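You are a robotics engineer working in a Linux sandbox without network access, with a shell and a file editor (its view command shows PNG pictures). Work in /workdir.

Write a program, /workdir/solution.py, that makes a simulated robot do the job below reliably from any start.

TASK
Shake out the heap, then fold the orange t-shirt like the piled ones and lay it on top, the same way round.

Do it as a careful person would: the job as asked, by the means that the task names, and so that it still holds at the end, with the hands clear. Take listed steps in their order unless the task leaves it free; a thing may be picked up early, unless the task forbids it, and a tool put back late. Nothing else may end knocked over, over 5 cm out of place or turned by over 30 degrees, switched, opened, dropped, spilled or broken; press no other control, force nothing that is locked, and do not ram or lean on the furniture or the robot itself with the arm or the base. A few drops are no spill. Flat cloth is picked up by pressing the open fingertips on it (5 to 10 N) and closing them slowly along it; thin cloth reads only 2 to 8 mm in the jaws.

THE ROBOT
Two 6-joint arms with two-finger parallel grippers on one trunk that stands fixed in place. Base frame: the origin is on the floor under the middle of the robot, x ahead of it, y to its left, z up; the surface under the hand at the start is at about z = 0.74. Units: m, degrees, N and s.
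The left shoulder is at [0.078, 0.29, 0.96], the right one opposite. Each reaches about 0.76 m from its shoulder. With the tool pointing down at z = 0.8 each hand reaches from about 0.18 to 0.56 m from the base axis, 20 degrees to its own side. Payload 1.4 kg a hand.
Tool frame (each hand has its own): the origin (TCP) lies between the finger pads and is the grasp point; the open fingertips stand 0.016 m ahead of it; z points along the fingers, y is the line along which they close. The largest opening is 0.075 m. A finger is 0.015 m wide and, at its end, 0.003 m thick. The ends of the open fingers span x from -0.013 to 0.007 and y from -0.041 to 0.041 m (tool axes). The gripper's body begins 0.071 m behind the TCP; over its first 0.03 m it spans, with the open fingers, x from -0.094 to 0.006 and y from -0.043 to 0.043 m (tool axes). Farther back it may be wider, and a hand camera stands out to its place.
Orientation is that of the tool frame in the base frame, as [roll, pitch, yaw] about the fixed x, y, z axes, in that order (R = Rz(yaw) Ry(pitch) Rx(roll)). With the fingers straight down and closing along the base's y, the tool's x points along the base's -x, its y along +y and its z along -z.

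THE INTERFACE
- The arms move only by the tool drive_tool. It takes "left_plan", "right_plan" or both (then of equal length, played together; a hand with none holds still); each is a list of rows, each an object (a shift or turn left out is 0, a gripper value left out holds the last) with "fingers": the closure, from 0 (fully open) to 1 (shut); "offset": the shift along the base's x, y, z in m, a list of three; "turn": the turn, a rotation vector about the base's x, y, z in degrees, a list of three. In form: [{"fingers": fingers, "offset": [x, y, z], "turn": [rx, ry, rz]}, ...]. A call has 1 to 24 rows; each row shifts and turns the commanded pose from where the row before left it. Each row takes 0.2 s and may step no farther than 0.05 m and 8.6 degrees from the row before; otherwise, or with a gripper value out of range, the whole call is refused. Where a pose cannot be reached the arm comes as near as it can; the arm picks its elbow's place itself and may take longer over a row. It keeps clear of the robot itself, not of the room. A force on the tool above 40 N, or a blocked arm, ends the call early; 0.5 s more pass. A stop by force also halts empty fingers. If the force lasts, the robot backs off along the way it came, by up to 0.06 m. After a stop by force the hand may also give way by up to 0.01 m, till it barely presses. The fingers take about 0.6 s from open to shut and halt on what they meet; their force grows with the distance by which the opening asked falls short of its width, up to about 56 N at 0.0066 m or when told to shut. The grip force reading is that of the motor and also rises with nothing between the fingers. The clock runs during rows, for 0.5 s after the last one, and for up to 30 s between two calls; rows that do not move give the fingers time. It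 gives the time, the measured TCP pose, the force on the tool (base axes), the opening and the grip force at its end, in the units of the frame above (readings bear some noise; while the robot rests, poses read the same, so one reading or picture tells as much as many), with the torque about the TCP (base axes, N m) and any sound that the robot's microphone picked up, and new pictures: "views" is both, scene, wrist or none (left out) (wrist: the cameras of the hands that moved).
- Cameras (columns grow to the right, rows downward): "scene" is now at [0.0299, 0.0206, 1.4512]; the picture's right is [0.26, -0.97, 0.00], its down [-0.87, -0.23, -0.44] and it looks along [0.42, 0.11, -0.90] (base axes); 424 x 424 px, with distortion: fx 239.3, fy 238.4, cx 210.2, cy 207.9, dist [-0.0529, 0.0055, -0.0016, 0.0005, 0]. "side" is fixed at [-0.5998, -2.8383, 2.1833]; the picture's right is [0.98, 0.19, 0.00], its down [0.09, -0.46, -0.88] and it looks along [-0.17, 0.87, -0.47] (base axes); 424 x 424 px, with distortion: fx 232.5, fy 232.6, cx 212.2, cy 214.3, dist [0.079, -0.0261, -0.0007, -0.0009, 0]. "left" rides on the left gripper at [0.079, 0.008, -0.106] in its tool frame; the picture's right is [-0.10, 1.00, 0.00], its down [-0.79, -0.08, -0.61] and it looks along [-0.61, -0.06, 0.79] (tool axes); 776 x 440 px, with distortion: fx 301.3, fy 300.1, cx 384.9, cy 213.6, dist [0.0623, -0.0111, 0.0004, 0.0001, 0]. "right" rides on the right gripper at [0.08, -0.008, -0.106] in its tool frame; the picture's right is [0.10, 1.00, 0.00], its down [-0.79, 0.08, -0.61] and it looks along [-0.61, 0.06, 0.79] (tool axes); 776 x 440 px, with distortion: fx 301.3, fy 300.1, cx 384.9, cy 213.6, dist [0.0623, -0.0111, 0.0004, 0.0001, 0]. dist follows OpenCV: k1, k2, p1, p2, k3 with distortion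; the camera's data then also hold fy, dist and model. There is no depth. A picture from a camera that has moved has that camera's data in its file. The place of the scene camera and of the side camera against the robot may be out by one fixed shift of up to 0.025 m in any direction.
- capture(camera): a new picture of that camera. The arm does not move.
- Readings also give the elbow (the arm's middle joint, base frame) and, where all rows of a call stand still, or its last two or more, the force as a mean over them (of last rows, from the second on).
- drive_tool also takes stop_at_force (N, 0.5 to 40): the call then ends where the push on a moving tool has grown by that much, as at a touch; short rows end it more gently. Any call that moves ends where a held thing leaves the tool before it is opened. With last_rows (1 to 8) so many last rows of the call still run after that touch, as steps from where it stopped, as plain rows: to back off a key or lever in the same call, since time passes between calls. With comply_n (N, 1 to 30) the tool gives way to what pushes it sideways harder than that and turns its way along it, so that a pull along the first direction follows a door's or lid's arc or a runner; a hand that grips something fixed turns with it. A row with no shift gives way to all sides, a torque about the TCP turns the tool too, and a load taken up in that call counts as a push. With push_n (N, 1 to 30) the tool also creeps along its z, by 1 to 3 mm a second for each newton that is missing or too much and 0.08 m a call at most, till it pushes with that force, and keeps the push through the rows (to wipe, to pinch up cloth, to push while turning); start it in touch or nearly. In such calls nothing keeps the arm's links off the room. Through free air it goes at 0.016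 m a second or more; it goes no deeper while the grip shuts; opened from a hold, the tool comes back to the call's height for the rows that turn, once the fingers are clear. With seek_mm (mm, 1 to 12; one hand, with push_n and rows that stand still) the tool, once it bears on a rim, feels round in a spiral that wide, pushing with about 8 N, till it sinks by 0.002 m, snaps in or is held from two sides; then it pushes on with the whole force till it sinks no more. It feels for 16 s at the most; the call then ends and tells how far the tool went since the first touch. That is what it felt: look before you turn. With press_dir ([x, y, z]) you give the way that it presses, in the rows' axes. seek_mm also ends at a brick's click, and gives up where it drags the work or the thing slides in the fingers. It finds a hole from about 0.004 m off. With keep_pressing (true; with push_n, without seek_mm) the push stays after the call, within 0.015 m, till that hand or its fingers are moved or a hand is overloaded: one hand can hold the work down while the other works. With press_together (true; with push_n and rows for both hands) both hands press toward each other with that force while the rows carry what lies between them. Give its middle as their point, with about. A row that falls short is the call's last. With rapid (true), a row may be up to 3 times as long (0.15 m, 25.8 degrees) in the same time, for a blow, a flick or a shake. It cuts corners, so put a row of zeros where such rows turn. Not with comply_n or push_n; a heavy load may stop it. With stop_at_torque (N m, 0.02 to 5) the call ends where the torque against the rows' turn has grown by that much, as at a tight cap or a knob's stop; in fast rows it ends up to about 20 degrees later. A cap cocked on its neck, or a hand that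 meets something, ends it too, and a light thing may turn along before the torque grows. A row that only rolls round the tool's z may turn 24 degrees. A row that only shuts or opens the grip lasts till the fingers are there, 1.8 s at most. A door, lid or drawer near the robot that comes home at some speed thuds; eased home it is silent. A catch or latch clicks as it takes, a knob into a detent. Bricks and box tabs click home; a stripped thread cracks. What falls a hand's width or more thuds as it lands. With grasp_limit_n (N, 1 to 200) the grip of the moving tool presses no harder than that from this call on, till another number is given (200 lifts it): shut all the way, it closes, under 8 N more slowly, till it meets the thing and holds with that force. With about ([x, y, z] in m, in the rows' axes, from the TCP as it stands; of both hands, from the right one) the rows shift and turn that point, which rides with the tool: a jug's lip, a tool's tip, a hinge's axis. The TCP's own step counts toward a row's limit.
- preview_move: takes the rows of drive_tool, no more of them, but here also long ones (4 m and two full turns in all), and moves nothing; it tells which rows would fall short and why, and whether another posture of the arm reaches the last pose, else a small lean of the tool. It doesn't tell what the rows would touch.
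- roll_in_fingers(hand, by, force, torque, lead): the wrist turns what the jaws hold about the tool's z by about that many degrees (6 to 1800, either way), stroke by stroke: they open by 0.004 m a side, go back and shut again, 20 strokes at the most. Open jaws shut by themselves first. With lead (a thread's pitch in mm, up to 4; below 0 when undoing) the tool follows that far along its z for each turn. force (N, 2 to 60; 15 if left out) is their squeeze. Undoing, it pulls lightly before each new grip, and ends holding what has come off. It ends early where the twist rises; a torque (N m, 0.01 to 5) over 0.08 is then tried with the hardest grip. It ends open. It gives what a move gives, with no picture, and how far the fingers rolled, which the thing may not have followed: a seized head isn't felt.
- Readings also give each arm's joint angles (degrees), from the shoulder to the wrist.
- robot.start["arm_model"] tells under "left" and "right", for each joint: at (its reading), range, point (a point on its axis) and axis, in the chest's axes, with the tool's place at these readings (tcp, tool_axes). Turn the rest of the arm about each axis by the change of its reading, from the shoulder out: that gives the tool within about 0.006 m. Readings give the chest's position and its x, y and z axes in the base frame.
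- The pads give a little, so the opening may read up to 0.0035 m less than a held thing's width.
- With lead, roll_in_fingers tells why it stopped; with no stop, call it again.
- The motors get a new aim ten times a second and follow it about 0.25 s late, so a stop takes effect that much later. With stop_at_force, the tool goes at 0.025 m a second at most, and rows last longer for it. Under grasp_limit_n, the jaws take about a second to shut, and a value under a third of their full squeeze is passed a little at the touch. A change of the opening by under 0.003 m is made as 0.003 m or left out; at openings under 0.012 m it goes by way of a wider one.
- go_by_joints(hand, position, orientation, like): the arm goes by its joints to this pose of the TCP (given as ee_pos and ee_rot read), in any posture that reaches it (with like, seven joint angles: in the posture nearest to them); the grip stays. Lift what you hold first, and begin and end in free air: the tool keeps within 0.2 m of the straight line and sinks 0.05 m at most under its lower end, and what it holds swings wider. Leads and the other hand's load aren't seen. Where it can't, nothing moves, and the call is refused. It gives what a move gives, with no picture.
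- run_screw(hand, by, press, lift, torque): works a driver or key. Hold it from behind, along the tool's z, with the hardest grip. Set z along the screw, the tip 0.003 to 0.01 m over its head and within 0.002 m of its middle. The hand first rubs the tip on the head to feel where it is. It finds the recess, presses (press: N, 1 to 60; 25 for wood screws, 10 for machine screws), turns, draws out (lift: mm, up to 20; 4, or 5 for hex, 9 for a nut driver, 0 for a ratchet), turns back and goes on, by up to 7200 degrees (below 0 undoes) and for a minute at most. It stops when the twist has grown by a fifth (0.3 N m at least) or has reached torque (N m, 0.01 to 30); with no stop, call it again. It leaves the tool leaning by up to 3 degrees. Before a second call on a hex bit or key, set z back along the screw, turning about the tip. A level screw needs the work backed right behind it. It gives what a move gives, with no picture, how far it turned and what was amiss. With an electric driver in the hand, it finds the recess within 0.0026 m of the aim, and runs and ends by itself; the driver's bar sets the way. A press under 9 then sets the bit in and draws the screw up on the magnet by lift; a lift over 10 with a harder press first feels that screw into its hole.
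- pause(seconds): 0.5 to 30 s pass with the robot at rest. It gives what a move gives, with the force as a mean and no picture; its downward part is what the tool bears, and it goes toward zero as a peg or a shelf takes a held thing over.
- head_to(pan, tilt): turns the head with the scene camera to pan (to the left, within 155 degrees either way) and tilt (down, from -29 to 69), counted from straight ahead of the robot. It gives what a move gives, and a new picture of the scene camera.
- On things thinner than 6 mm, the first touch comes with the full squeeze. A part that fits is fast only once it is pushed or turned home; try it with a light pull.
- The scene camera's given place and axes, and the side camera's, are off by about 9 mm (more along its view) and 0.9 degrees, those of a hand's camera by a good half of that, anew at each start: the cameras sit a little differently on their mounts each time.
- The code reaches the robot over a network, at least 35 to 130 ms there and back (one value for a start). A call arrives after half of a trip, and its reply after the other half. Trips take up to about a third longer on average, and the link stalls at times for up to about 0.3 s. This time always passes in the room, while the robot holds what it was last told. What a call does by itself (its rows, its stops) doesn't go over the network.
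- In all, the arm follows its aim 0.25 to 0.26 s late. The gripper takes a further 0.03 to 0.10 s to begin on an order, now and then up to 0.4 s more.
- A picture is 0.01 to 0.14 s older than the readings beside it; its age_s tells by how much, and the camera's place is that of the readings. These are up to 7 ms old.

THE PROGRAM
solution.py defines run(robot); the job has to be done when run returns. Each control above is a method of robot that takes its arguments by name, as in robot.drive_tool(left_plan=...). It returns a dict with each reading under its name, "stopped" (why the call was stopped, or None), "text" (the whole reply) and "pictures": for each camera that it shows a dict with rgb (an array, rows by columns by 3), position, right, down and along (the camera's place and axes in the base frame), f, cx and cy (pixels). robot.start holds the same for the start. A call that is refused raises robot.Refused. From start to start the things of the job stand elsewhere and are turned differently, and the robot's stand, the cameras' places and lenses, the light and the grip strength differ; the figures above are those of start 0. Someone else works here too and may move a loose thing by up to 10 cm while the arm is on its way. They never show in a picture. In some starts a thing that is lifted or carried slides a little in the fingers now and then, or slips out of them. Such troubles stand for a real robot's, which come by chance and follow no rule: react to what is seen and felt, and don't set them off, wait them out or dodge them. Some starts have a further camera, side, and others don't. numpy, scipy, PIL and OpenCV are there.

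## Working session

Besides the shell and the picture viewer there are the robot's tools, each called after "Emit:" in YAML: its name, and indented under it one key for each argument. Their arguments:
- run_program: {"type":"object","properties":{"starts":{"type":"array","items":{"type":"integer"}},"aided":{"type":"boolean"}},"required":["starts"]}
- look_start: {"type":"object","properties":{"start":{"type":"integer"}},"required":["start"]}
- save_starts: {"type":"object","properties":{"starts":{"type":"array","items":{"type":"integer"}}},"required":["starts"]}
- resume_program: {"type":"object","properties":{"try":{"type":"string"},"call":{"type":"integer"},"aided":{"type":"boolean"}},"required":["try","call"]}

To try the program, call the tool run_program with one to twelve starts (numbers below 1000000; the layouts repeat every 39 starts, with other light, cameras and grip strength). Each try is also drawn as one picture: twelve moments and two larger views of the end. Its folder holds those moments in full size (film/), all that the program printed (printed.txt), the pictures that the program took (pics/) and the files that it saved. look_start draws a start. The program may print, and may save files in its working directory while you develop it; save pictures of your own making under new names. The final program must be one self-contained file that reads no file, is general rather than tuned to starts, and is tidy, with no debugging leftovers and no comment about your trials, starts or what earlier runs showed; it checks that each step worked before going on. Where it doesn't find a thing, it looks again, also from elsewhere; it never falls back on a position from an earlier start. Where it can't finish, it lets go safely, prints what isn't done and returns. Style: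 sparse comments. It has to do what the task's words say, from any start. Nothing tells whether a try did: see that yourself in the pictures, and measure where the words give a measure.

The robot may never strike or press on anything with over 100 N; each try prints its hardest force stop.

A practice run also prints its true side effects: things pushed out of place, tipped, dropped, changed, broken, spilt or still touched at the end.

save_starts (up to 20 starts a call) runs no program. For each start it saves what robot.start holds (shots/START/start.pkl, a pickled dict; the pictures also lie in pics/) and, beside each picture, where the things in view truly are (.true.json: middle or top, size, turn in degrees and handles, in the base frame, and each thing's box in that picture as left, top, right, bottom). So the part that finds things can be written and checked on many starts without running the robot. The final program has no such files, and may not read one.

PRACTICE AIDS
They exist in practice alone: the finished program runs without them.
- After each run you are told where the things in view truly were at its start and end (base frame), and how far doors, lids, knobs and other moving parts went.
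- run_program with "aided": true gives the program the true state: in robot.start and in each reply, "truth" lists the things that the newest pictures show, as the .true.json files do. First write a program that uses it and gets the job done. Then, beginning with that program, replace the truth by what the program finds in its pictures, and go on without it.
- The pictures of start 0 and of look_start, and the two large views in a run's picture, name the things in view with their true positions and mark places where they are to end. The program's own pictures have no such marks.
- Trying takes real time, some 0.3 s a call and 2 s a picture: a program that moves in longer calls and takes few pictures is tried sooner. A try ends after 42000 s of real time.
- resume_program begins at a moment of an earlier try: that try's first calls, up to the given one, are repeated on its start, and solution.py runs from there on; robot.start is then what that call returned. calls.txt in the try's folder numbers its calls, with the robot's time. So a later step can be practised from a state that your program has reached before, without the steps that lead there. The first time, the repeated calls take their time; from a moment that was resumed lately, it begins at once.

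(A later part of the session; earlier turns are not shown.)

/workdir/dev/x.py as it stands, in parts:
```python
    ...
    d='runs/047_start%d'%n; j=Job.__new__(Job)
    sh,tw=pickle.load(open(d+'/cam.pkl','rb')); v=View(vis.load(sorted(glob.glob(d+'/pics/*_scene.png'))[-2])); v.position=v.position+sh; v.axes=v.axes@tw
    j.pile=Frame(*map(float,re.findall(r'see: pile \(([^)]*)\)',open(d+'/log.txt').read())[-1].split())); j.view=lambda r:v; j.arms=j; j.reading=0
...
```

Emit:
run_program:
  starts: [2,4,6,7,9,10,39,40,47,50,52,53]
  aided: true

```text
start 2: the program ran to its end; ended at 249 s after 96 calls; force stops 0; side effects: none; picture: runs/048_start2/film.png
truly, at the start (base frame, m): orange baby t-shirt middle [0.505, 0.198, 0.742], its own corners (two of the hem, then the upper outer ends) [[0.307, 0.31, 0.742], [0.341, 0.043, 0.744], [0.617, 0.002, 0.743], [0.566, 0.417, 0.743]], the middle of its top edge [0.664, 0.218, 0.742], 100% lying open; folded teal t-shirt middle [0.42, -0.262, 0.794], turned -70.0 degrees; folded blue t-shirt middle [0.422, -0.254, 0.774], turned -70.0 degrees; folded cream t-shirt middle [0.421, -0.258, 0.754], turned -71.0 degrees; clothes tray middle [0.42, -0.261, 0.746], turned -71.0 degrees
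truly, at the end (base frame, m): orange baby t-shirt middle [0.424, -0.263, 0.819], its own corners (two of the hem, then the upper outer ends) [[0.466, -0.181, 0.81], [0.513, -0.314, 0.806], [0.425, -0.253, 0.832], [0.434, -0.255, 0.825]], the middle of its top edge [0.515, -0.255, 0.798], 29% lying open; folded teal t-shirt middle [0.419, -0.261, 0.794], turned -71.0 degrees; folded blue t-shirt middle [0.422, -0.254, 0.774], turned -70.0 degrees
missed: the fingers got no hold of the fold
END c [ 4. -4.] top 0.845 neck [ 93. -26.]

start 4: the program ran to its end; ended at 246 s after 89 calls; force stops 0; side effects: none; picture: runs/048_start4/film.png
truly, at the start (base frame, m): orange baby t-shirt middle [0.443, 0.145, 0.742], its own corners (two of the hem, then the upper outer ends) [[0.223, 0.199, 0.742], [0.327, -0.049, 0.744], [0.604, -0.015, 0.743], [0.444, 0.371, 0.743]], the middle of its top edge [0.592, 0.206, 0.742], 100% lying open; folded teal t-shirt middle [0.42, -0.256, 0.794], turned -77.0 degrees; folded blue t-shirt middle [0.424, -0.249, 0.774], turned -77.0 degrees; folded cream t-shirt middle [0.422, -0.252, 0.754], turned -78.0 degrees; clothes tray middle [0.421, -0.255, 0.746], turned -77.0 degrees
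truly, at the end (base frame, m): orange baby t-shirt middle [0.42, -0.267, 0.819], its own corners (two of the hem, then the upper outer ends) [[0.471, -0.174, 0.815], [0.508, -0.333, 0.787], [0.431, -0.266, 0.824], [0.394, -0.273, 0.809]], the middle of its top edge [0.508, -0.244, 0.805], 30% lying open; folded teal t-shirt middle [0.42, -0.256, 0.794], turned -77.0 degrees
END c [ -2. -11.] top 0.844 neck [88. -8.]

start 6: the program ran to its end; ended at 257 s after 94 calls; force stops 0; side effects: none; picture: runs/048_start6/film.png
truly, at the start (base frame, m): orange baby t-shirt middle [0.439, 0.16, 0.742], its own corners (two of the hem, then the upper outer ends) [[0.285, 0.325, 0.742], [0.236, 0.06, 0.744], [0.488, -0.062, 0.743], [0.563, 0.349, 0.743]], the middle of its top edge [0.598, 0.131, 0.742], 100% lying open; folded teal t-shirt middle [0.344, -0.264, 0.794], turned -90.0 degrees; folded blue t-shirt middle [0.348, -0.263, 0.774], turned -90.0 degrees; folded cream t-shirt middle [0.344, -0.267, 0.754], turned -91.0 degrees; clothes tray middle [0.345, -0.263, 0.746], turned -90.0 degrees
truly, at the end (base frame, m): orange baby t-shirt middle [0.36, -0.287, 0.813], its own corners (two of the hem, then the upper outer ends) [[0.417, -0.187, 0.807], [0.446, -0.351, 0.75], [0.375, -0.269, 0.814], [0.386, -0.303, 0.809]], the middle of its top edge [0.439, -0.259, 0.795], 30% lying open; folded teal t-shirt middle [0.344, -0.264, 0.794], turned -90.0 degrees; folded blue t-shirt middle [0.348, -0.263, 0.774], turned -90.0 degrees; folded cream t-shirt middle [0.344, -0.267, 0.754], turned -91.0 degrees; clothes tray middle [0.345, -0.263, 0.746], turned -90.0 degrees
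missed: the fingers got no hold of the fold
END c [ 16. -23.] top 0.84 neck [95.  5.]

start 7: the program ran to its end; ended at 301 s after 114 calls; force stops 0; side effects: none; picture: runs/048_start7/film.png
truly, at the start (base frame, m): orange baby t-shirt middle [0.445, 0.087, 0.742], its own corners (two of the hem, then the upper outer ends) [[0.227, 0.146, 0.742], [0.325, -0.104, 0.744], [0.603, -0.075, 0.743], [0.45, 0.314, 0.743]], the middle of its top edge [0.595, 0.147, 0.742], 100% lying open; folded teal t-shirt middle [0.385, -0.342, 0.794], turned -74.0 degrees; folded blue t-shirt middle [0.389, -0.335, 0.774], turned -74.0 degrees; folded cream t-shirt middle [0.387, -0.338, 0.754], turned -75.0 degrees; clothes tray middle [0.386, -0.341, 0.746], turned -74.0 degrees
truly, at the end (base frame, m): orange baby t-shirt middle [0.381, -0.334, 0.82], its own corners (two of the hem, then the upper outer ends) [[0.445, -0.28, 0.817], [0.475, -0.388, 0.806], [0.381, -0.303, 0.818], [0.387, -0.37, 0.81]], the middle of its top edge [0.459, -0.29, 0.81], 28% lying open; folded teal t-shirt middle [0.385, -0.342, 0.794], turned -74.0 degrees; folded blue t-shirt middle [0.389, -0.335, 0.774], turned -74.0 degrees; folded cream t-shirt middle [0.387, -0.339, 0.754], turned -75.0 degrees; clothes tray middle [0.386, -0.341, 0.746], turned -74.0 degrees
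missed: the fingers got no hold of the fold
missed: the fingers got no hold of the fold
missed: the fingers got no hold of the fold
END c [-2.  9.] top 0.841 neck [85. 30.]

start 9: the program ran to its end; ended at 245 s after 89 calls; force stops 0; side effects: none; picture: runs/048_start9/film.png
truly, at the start (base frame, m): orange baby t-shirt middle [0.414, 0.087, 0.742], its own corners (two of the hem, then the upper outer ends) [[0.194, 0.138, 0.742], [0.301, -0.109, 0.744], [0.578, -0.07, 0.743], [0.412, 0.313, 0.743]], the middle of its top edge [0.562, 0.151, 0.742], 100% lying open; folded teal t-shirt middle [0.389, -0.307, 0.794], turned -104.0 degrees; folded blue t-shirt middle [0.391, -0.315, 0.774], turned -103.0 degrees; folded cream t-shirt middle [0.388, -0.317, 0.754], turned -105.0 degrees; clothes tray middle [0.39, -0.306, 0.746], turned -104.0 degrees
truly, at the end (base frame, m): orange baby t-shirt middle [0.395, -0.307, 0.819], its own corners (two of the hem, then the upper outer ends) [[0.487, -0.28, 0.811], [0.448, -0.417, 0.81], [0.4, -0.297, 0.834], [0.378, -0.308, 0.809]], the middle of its top edge [0.483, -0.298, 0.811], 30% lying open; folded teal t-shirt middle [0.389, -0.307, 0.794], turned -104.0 degrees; folded blue t-shirt middle [0.391, -0.315, 0.774], turned -103.0 degrees; folded cream t-shirt middle [0.388, -0.317, 0.754], turned -105.0 degrees; clothes tray middle [0.39, -0.306, 0.746], turned -104.0 degrees
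!! 63 fold_hem>scoop stopped in row 7 (right hand):
END c [6. 1.] top 0.844 neck [89. 31.]

start 10: the program ran to its end; ended at 267 s after 98 calls; force stops 0; side effects: none; picture: runs/048_start10/film.png
truly, at the start (base frame, m): orange baby t-shirt middle [0.402, 0.195, 0.742], its own corners (two of the hem, then the upper outer ends) [[0.199, 0.295, 0.742], [0.248, 0.03, 0.744], [0.526, 0.005, 0.743], [0.451, 0.416, 0.743]], the middle of its top edge [0.561, 0.224, 0.742], 100% lying open; folded teal t-shirt middle [0.368, -0.249, 0.794], turned -89.0 degrees; folded blue t-shirt middle [0.373, -0.247, 0.774], turned -89.0 degrees; folded cream t-shirt middle [0.369, -0.251, 0.754], turned -90.0 degrees; clothes tray middle [0.369, -0.248, 0.746], turned -89.0 degrees
truly, at the end (base frame, m): orange baby t-shirt middle [0.373, -0.254, 0.819], its own corners (two of the hem, then the upper outer ends) [[0.447, -0.18, 0.808], [0.462, -0.331, 0.799], [0.39, -0.231, 0.828], [0.357, -0.263, 0.809]], the middle of its top edge [0.455, -0.248, 0.805], 29% lying open; folded teal t-shirt middle [0.368, -0.249, 0.794], turned -89.0 degrees; folded blue t-shirt middle [0.373, -0.247, 0.774], turned -89.0 degrees; folded cream t-shirt middle [0.369, -0.251, 0.754], turned -90.0 degrees; clothes tray middle [0.369, -0.248, 0.746], turned -89.0 degrees
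!! 73 fold_hem>scoop stopped in row 8 (right hand):
END c [ 5. -5.] top 0.843 neck [87. -1.]

start 39: the program ran to its end; ended at 268 s after 98 calls; force stops 0; side effects: none; picture: runs/048_start39/film.png
truly, at the start (base frame, m): orange baby t-shirt middle [0.484, 0.076, 0.742], its own corners (two of the hem, then the upper outer ends) [[0.283, 0.18, 0.742], [0.325, -0.085, 0.744], [0.602, -0.117, 0.743], [0.538, 0.296, 0.743]], the middle of its top edge [0.643, 0.1, 0.742], 100% lying open; folded teal t-shirt middle [0.426, -0.403, 0.794], turned -96.0 degrees; folded blue t-shirt middle [0.429, -0.406, 0.774], turned -96.0 degrees; folded cream t-shirt middle [0.426, -0.41, 0.754], turned -97.0 degrees; clothes tray middle [0.428, -0.403, 0.746], turned -96.0 degrees
truly, at the end (base frame, m): orange baby t-shirt middle [0.424, -0.41, 0.823], its own corners (two of the hem, then the upper outer ends) [[0.465, -0.37, 0.806], [0.451, -0.493, 0.801], [0.444, -0.394, 0.834], [0.417, -0.407, 0.812]], the middle of its top edge [0.503, -0.414, 0.806], 27% lying open; folded teal t-shirt middle [0.424, -0.402, 0.794], turned -98.0 degrees; folded blue t-shirt middle [0.428, -0.406, 0.774], turned -97.0 degrees; folded cream t-shirt middle [0.425, -0.41, 0.754], turned -98.0 degrees; clothes tray middle [0.428, -0.403, 0.746], turned -96.0 degrees
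!! 56 fold_hem>scoop stopped in row 10 (right hand)
missed: the fingers got no hold of the fold
END c [ 1. -8.] top 0.847 neck [80. -1.]

start 40: the program ran to its end; ended at 243 s after 87 calls; force stops 0; side effects: none; picture: runs/048_start40/film.png
truly, at the start (base frame, m): orange baby t-shirt middle [0.498, 0.038, 0.742], its own corners (two of the hem, then the upper outer ends) [[0.31, 0.165, 0.742], [0.321, -0.104, 0.744], [0.594, -0.167, 0.743], [0.576, 0.251, 0.743]], the middle of its top edge [0.658, 0.045, 0.742], 100% lying open; folded teal t-shirt middle [0.431, -0.394, 0.794], turned -63.0 degrees; folded blue t-shirt middle [0.433, -0.39, 0.774], turned -63.0 degrees; folded cream t-shirt middle [0.432, -0.393, 0.754], turned -64.0 degrees; clothes tray middle [0.432, -0.393, 0.746], turned -63.0 degrees
truly, at the end (base frame, m): orange baby t-shirt middle [0.432, -0.399, 0.824], its own corners (two of the hem, then the upper outer ends) [[0.475, -0.344, 0.816], [0.522, -0.441, 0.799], [0.453, -0.375, 0.832], [0.435, -0.404, 0.81]], the middle of its top edge [0.513, -0.359, 0.803], 26% lying open; folded teal t-shirt middle [0.43, -0.394, 0.794], turned -63.0 degrees; folded blue t-shirt middle [0.432, -0.39, 0.774], turned -63.0 degrees; folded cream t-shirt middle [0.431, -0.393, 0.754], turned -64.0 degrees; clothes tray middle [0.432, -0.393, 0.746], turned -63.0 degrees
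!! 59 fold_hem>scoop stopped in row 8 (left hand): 
END c [-0. -5.] top 0.849 neck [90. -6.]

start 47: the program ran to its end; ended at 240 s after 87 calls; force stops 0; side effects: none; picture: runs/048_start47/film.png
truly, at the start (base frame, m): orange baby t-shirt middle [0.479, 0.204, 0.742], its own corners (two of the hem, then the upper outer ends) [[0.283, 0.315, 0.742], [0.315, 0.048, 0.744], [0.592, 0.007, 0.743], [0.541, 0.422, 0.743]], the middle of its top edge [0.639, 0.223, 0.742], 100% lying open; folded teal t-shirt middle [0.404, -0.201, 0.794], turned -96.0 degrees; folded blue t-shirt middle [0.407, -0.205, 0.774], turned -96.0 degrees; folded cream t-shirt middle [0.404, -0.208, 0.754], turned -97.0 degrees; clothes tray middle [0.405, -0.201, 0.746], turned -96.0 degrees
truly, at the end (base frame, m): orange baby t-shirt middle [0.413, -0.201, 0.822], its own corners (two of the hem, then the upper outer ends) [[0.485, -0.163, 0.806], [0.463, -0.289, 0.812], [0.393, -0.188, 0.817], [0.412, -0.202, 0.809]], the middle of its top edge [0.495, -0.208, 0.799], 26% lying open
!! 59 fold_hem>scoop stopped in row 10 (right hand)

start 50: the program ran to its end; ended at 243 s after 90 calls; force stops 0; side effects: none; picture: runs/048_start50/film.png
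truly, at the start (base frame, m): orange baby t-shirt middle [0.477, 0.036, 0.742], its own corners (two of the hem, then the upper outer ends) [[0.341, 0.217, 0.742], [0.265, -0.041, 0.744], [0.502, -0.189, 0.743], [0.621, 0.212, 0.743]], the middle of its top edge [0.632, -0.01, 0.742], 100% lying open; folded teal t-shirt middle [0.493, -0.383, 0.794], turned -81.0 degrees; folded blue t-shirt middle [0.497, -0.376, 0.774], turned -80.0 degrees; folded cream t-shirt middle [0.495, -0.379, 0.754], turned -81.0 degrees; clothes tray middle [0.494, -0.382, 0.746], turned -81.0 degrees
truly, at the end (base frame, m): orange baby t-shirt middle [0.492, -0.367, 0.822], its own corners (two of the hem, then the upper outer ends) [[0.529, -0.332, 0.806], [0.553, -0.446, 0.806], [0.5, -0.36, 0.828], [0.507, -0.373, 0.815]], the middle of its top edge [0.563, -0.353, 0.808], 27% lying open; folded teal t-shirt middle [0.486, -0.376, 0.794], turned -83.0 degrees; folded blue t-shirt middle [0.491, -0.37, 0.774], turned -82.0 degrees; folded cream t-shirt middle [0.488, -0.374, 0.754], turned -83.0 degrees; clothes tray middle [0.494, -0.382, 0.746], turned -81.0 degrees
END c [7. 8.] top 0.849 neck [79. 13.]

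start 52: the program ran to its end; ended at 247 s after 109 calls; force stops 1, the hardest at 40 N; side effects: none; picture: runs/048_start52/film.png
truly, at the start (base frame, m): orange baby t-shirt middle [0.373, 0.141, 0.742], its own corners (two of the hem, then the upper outer ends) [[0.214, 0.301, 0.742], [0.173, 0.035, 0.744], [0.429, -0.079, 0.743], [0.492, 0.334, 0.743]], the middle of its top edge [0.533, 0.116, 0.742], 100% lying open; folded teal t-shirt middle [0.324, -0.296, 0.794], turned -63.0 degrees; folded blue t-shirt middle [0.325, -0.292, 0.774], turned -62.0 degrees; folded cream t-shirt middle [0.325, -0.295, 0.754], turned -64.0 degrees; clothes tray middle [0.325, -0.295, 0.746], turned -63.0 degrees
truly, at the end (base frame, m): orange baby t-shirt middle [0.481, 0.074, 0.75], its own corners (two of the hem, then the upper outer ends) [[0.61, 0.177, 0.746], [0.632, 0.018, 0.753], [0.394, 0.07, 0.756], [0.443, 0.051, 0.779]], the middle of its top edge [0.338, 0.045, 0.742], 47% lying open; folded teal t-shirt middle [0.324, -0.296, 0.794], turned -63.0 degrees; folded blue t-shirt middle [0.325, -0.292, 0.774], turned -62.0 degrees; folded cream t-shirt middle [0.325, -0.295, 0.754], turned -64.0 degrees; clothes tray middle [0.325, -0.295, 0.746], turned -63.0 degrees
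missed: the fingers got no hold of the shirt
!! 45  left hand out of reach, approa
!! 88 fold_hem>straddle>set_down>set_down left hand out of reach, approa
!! 89 fold_hem>straddle>set_down>set_down>press left hand out of reach, approa
!! 90 fold_hem>straddle>set_down>set_down>press left hand out of reach, approa
!! 97 fold_hem>scoop stopped in row 7 (left hand): 
!! 99 fold_hem>scoop stopped in row 3 (left hand): 
!! 101 fold_hem>scoop stopped in row 3 (left hand): 
!! 103 fold_hem>scoop stopped in row 4 (left hand): 
missed: the fingers could not get under the shirt
!! 108 look>park>travel stopped in row 18 (left hand):
!! 109 look>park>travel left hand out of reach, approa
FAILED the hands could not get to their place

start 53: the program ran to its end; ended at 245 s after 90 calls; force stops 0; side effects: none; picture: runs/048_start53/film.png
truly, at the start (base frame, m): orange baby t-shirt middle [0.467, 0.064, 0.742], its own corners (two of the hem, then the upper outer ends) [[0.28, 0.192, 0.742], [0.289, -0.077, 0.744], [0.561, -0.142, 0.743], [0.547, 0.276, 0.743]], the middle of its top edge [0.627, 0.07, 0.742], 100% lying open; folded teal t-shirt middle [0.372, -0.405, 0.794], turned -64.0 degrees; folded blue t-shirt middle [0.374, -0.4, 0.774], turned -64.0 degrees; folded cream t-shirt middle [0.373, -0.403, 0.754], turned -65.0 degrees; clothes tray middle [0.373, -0.404, 0.746], turned -64.0 degrees
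truly, at the end (base frame, m): orange baby t-shirt middle [0.356, -0.396, 0.818], its own corners (two of the hem, then the upper outer ends) [[0.391, -0.362, 0.812], [0.424, -0.448, 0.811], [0.387, -0.373, 0.831], [0.36, -0.409, 0.81]], the middle of its top edge [0.457, -0.359, 0.802], 32% lying open; folded teal t-shirt middle [0.372, -0.405, 0.794], turned -64.0 degrees; folded blue t-shirt middle [0.374, -0.4, 0.774], turned -64.0 degrees; folded cream t-shirt middle [0.373, -0.403, 0.754], turned -65.0 degrees; clothes tray middle [0.373, -0.404, 0.746], turned -64.0 degrees
!! 62 fold_hem>scoop stopped in row 8 (right hand):
END c [-10.  15.] top 0.841 neck [97.  4.]
```

```bash
cd /workdir; python3 dev/ga.py runs/048_start{2,4,6,7,9,10}; cp m.png m1.png; python3 dev/ga.py runs/048_start{39,40,47,50,52,53}
```

```text
(no output)
```

View /workdir/m1.png

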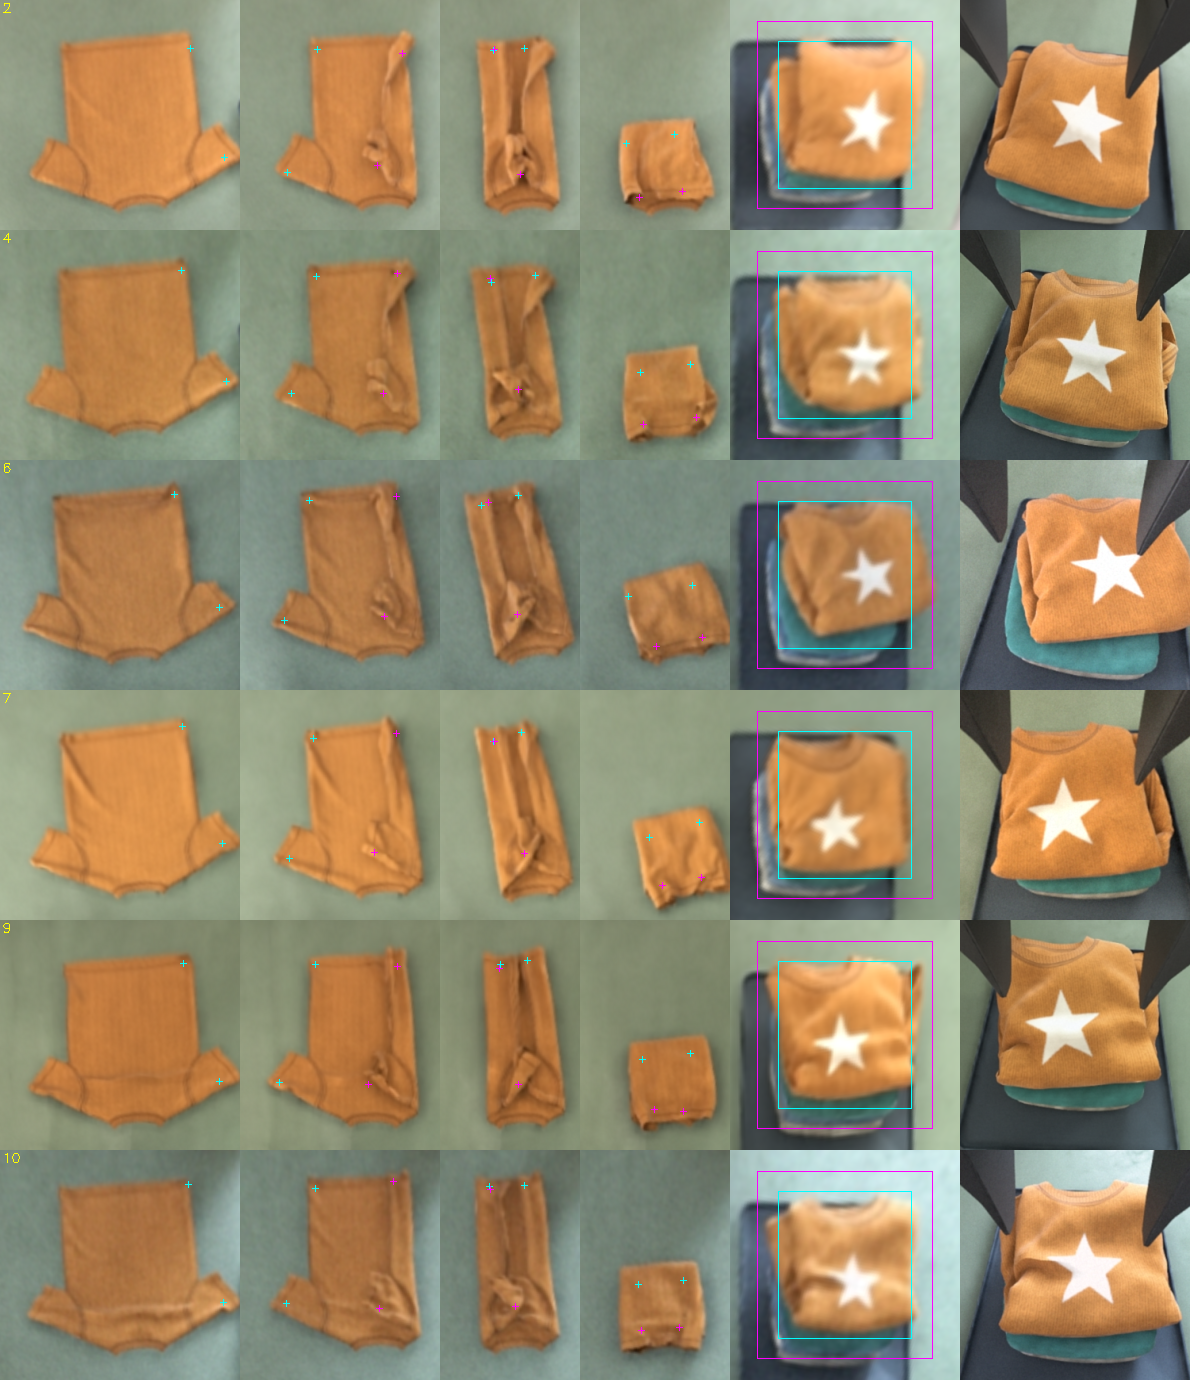

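View /workdir/m.png

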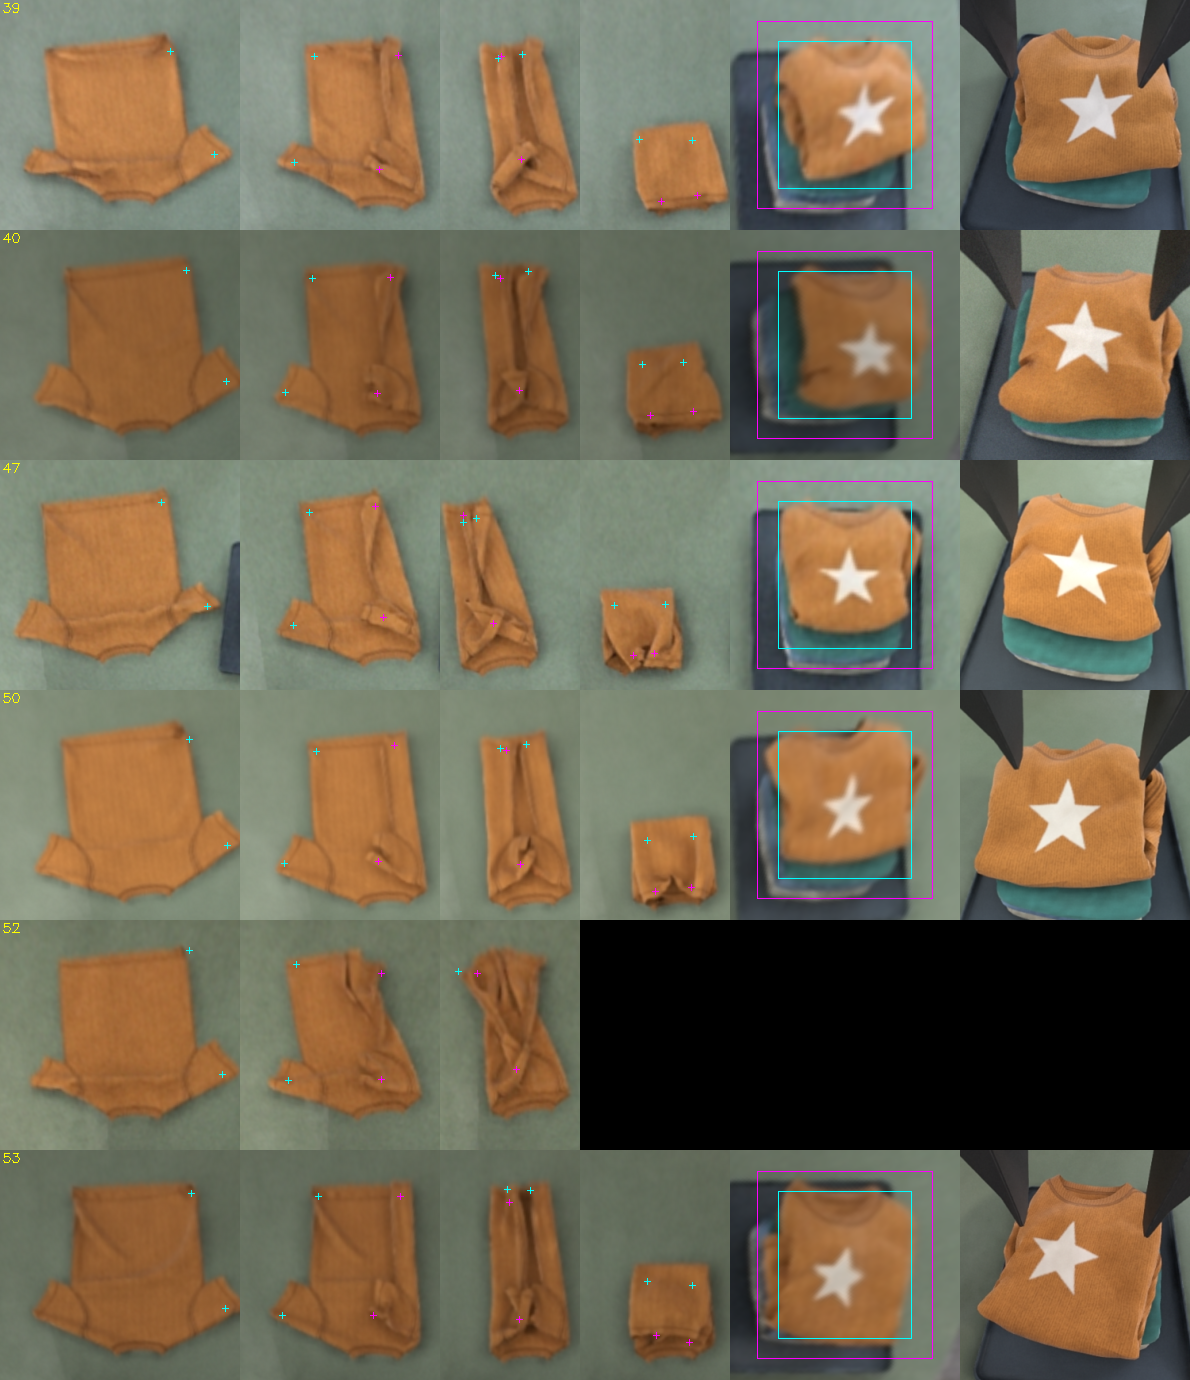

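```bash
cd /workdir; cat > dev/wv.py <<'E'
# wv.py run starts : wrist views at the hem release, hanging, and landed
import sys,glob,cv2,numpy as np,os,re
rows=[]
for n in sys.argv[2:]:
    d='runs/%s_start%s'%(sys.argv[1],n)
    both=[f[:-10] for f in sorted(glob.glob(d+'/pics/*_scene.png')) if os.path.exists(f.replace('scene','left')) and '/000_' not in f]
    ims=[cv2.imread(b+'_%s.png'%h)[0:330,190:590] for b in both[:2] for h in ('left','right')]
    r=np.hstack(ims); cv2.putText(r,n,(2,24),0,.9,(0,255,255),2); rows.append(cv2.resize(r,None,fx=.72,fy=.72,interpolation=cv2.INTER_AREA))
cv2.imwrite('m.png',np.vstack(rows))
E
python3 dev/wv.py 048 9 10 40 50 53; for n in 2 4 6 7 9 10 39 40 47 50 53; do d=runs/048_start$n; echo $n $(grep -E "gather" $d/log.txt | grep -oE "g0.[0-9]+" | tr -d 'g' | sed 's/0.00//' | tr '\n' ' ') '|' $(grep -E "box" $d/log.txt | tail -n +2 | grep -oE "[0-9.]+ x [0-9.]+" | tail -3| tr '\n' ';') '|' $(grep landing $d/log.txt | sed 's/ *landing//' | tr -s ' ' | tr '\n' ';'); done
```

```text
2 49 68 76 76 | 0.187 x 0.164;0.183 x 0.173; | [7. 0.] 3.0; [ 2. -0.] -2.8;
4 72 82 | 0.171 x 0.170; | [-6. -3.] 0.6;
6 04 80 71 80 | 0.173 x 0.179;0.172 x 0.183; | [-8. 7.] -4.3; [-5. -1.] -8.2; [-5. -2.] -5.7;
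7 78 36 78 30 80 30 80 40 | 0.170 x 0.170;0.169 x 0.171;0.169 x 0.171; | [-4. 10.] 6.3; [3. 6.] 0.9;
9 77 68 | 0.177 x 0.168; | [-7. 24.] 4.1; [4. 0.] 3.4;
10 80 76 | 0.169 x 0.161; | [-24. 17.] 9.1; [3. 7.] -1.0; [-2. 4.] 0.3;
39 43 71 70 69 | 0.336 x 0.143;0.172 x 0.163;0.175 x 0.166; | [-4. -5.] -6.8; [1. 5.] -9.8; [11. -1.] -2.1;
40 74 89 | 0.178 x 0.169; | [ -2. -21.] -10.2; [ 4. -8.] -2.7; [ 1. -5.] 0.4;
47 66 71 | 0.337 x 0.133;0.164 x 0.149; | [ -3. -10.] -8.8; [ 3. -3.] -1.7;
50 70 67 | 0.172 x 0.161; | [ 3. -7.] -10.7; [ 6. -1.] 3.9;
53 80 72 | 0.188 x 0.162; | [11. -4.] -7.3; [ 5. -0.] 8.0; [-4. -1.] 6.1;
```

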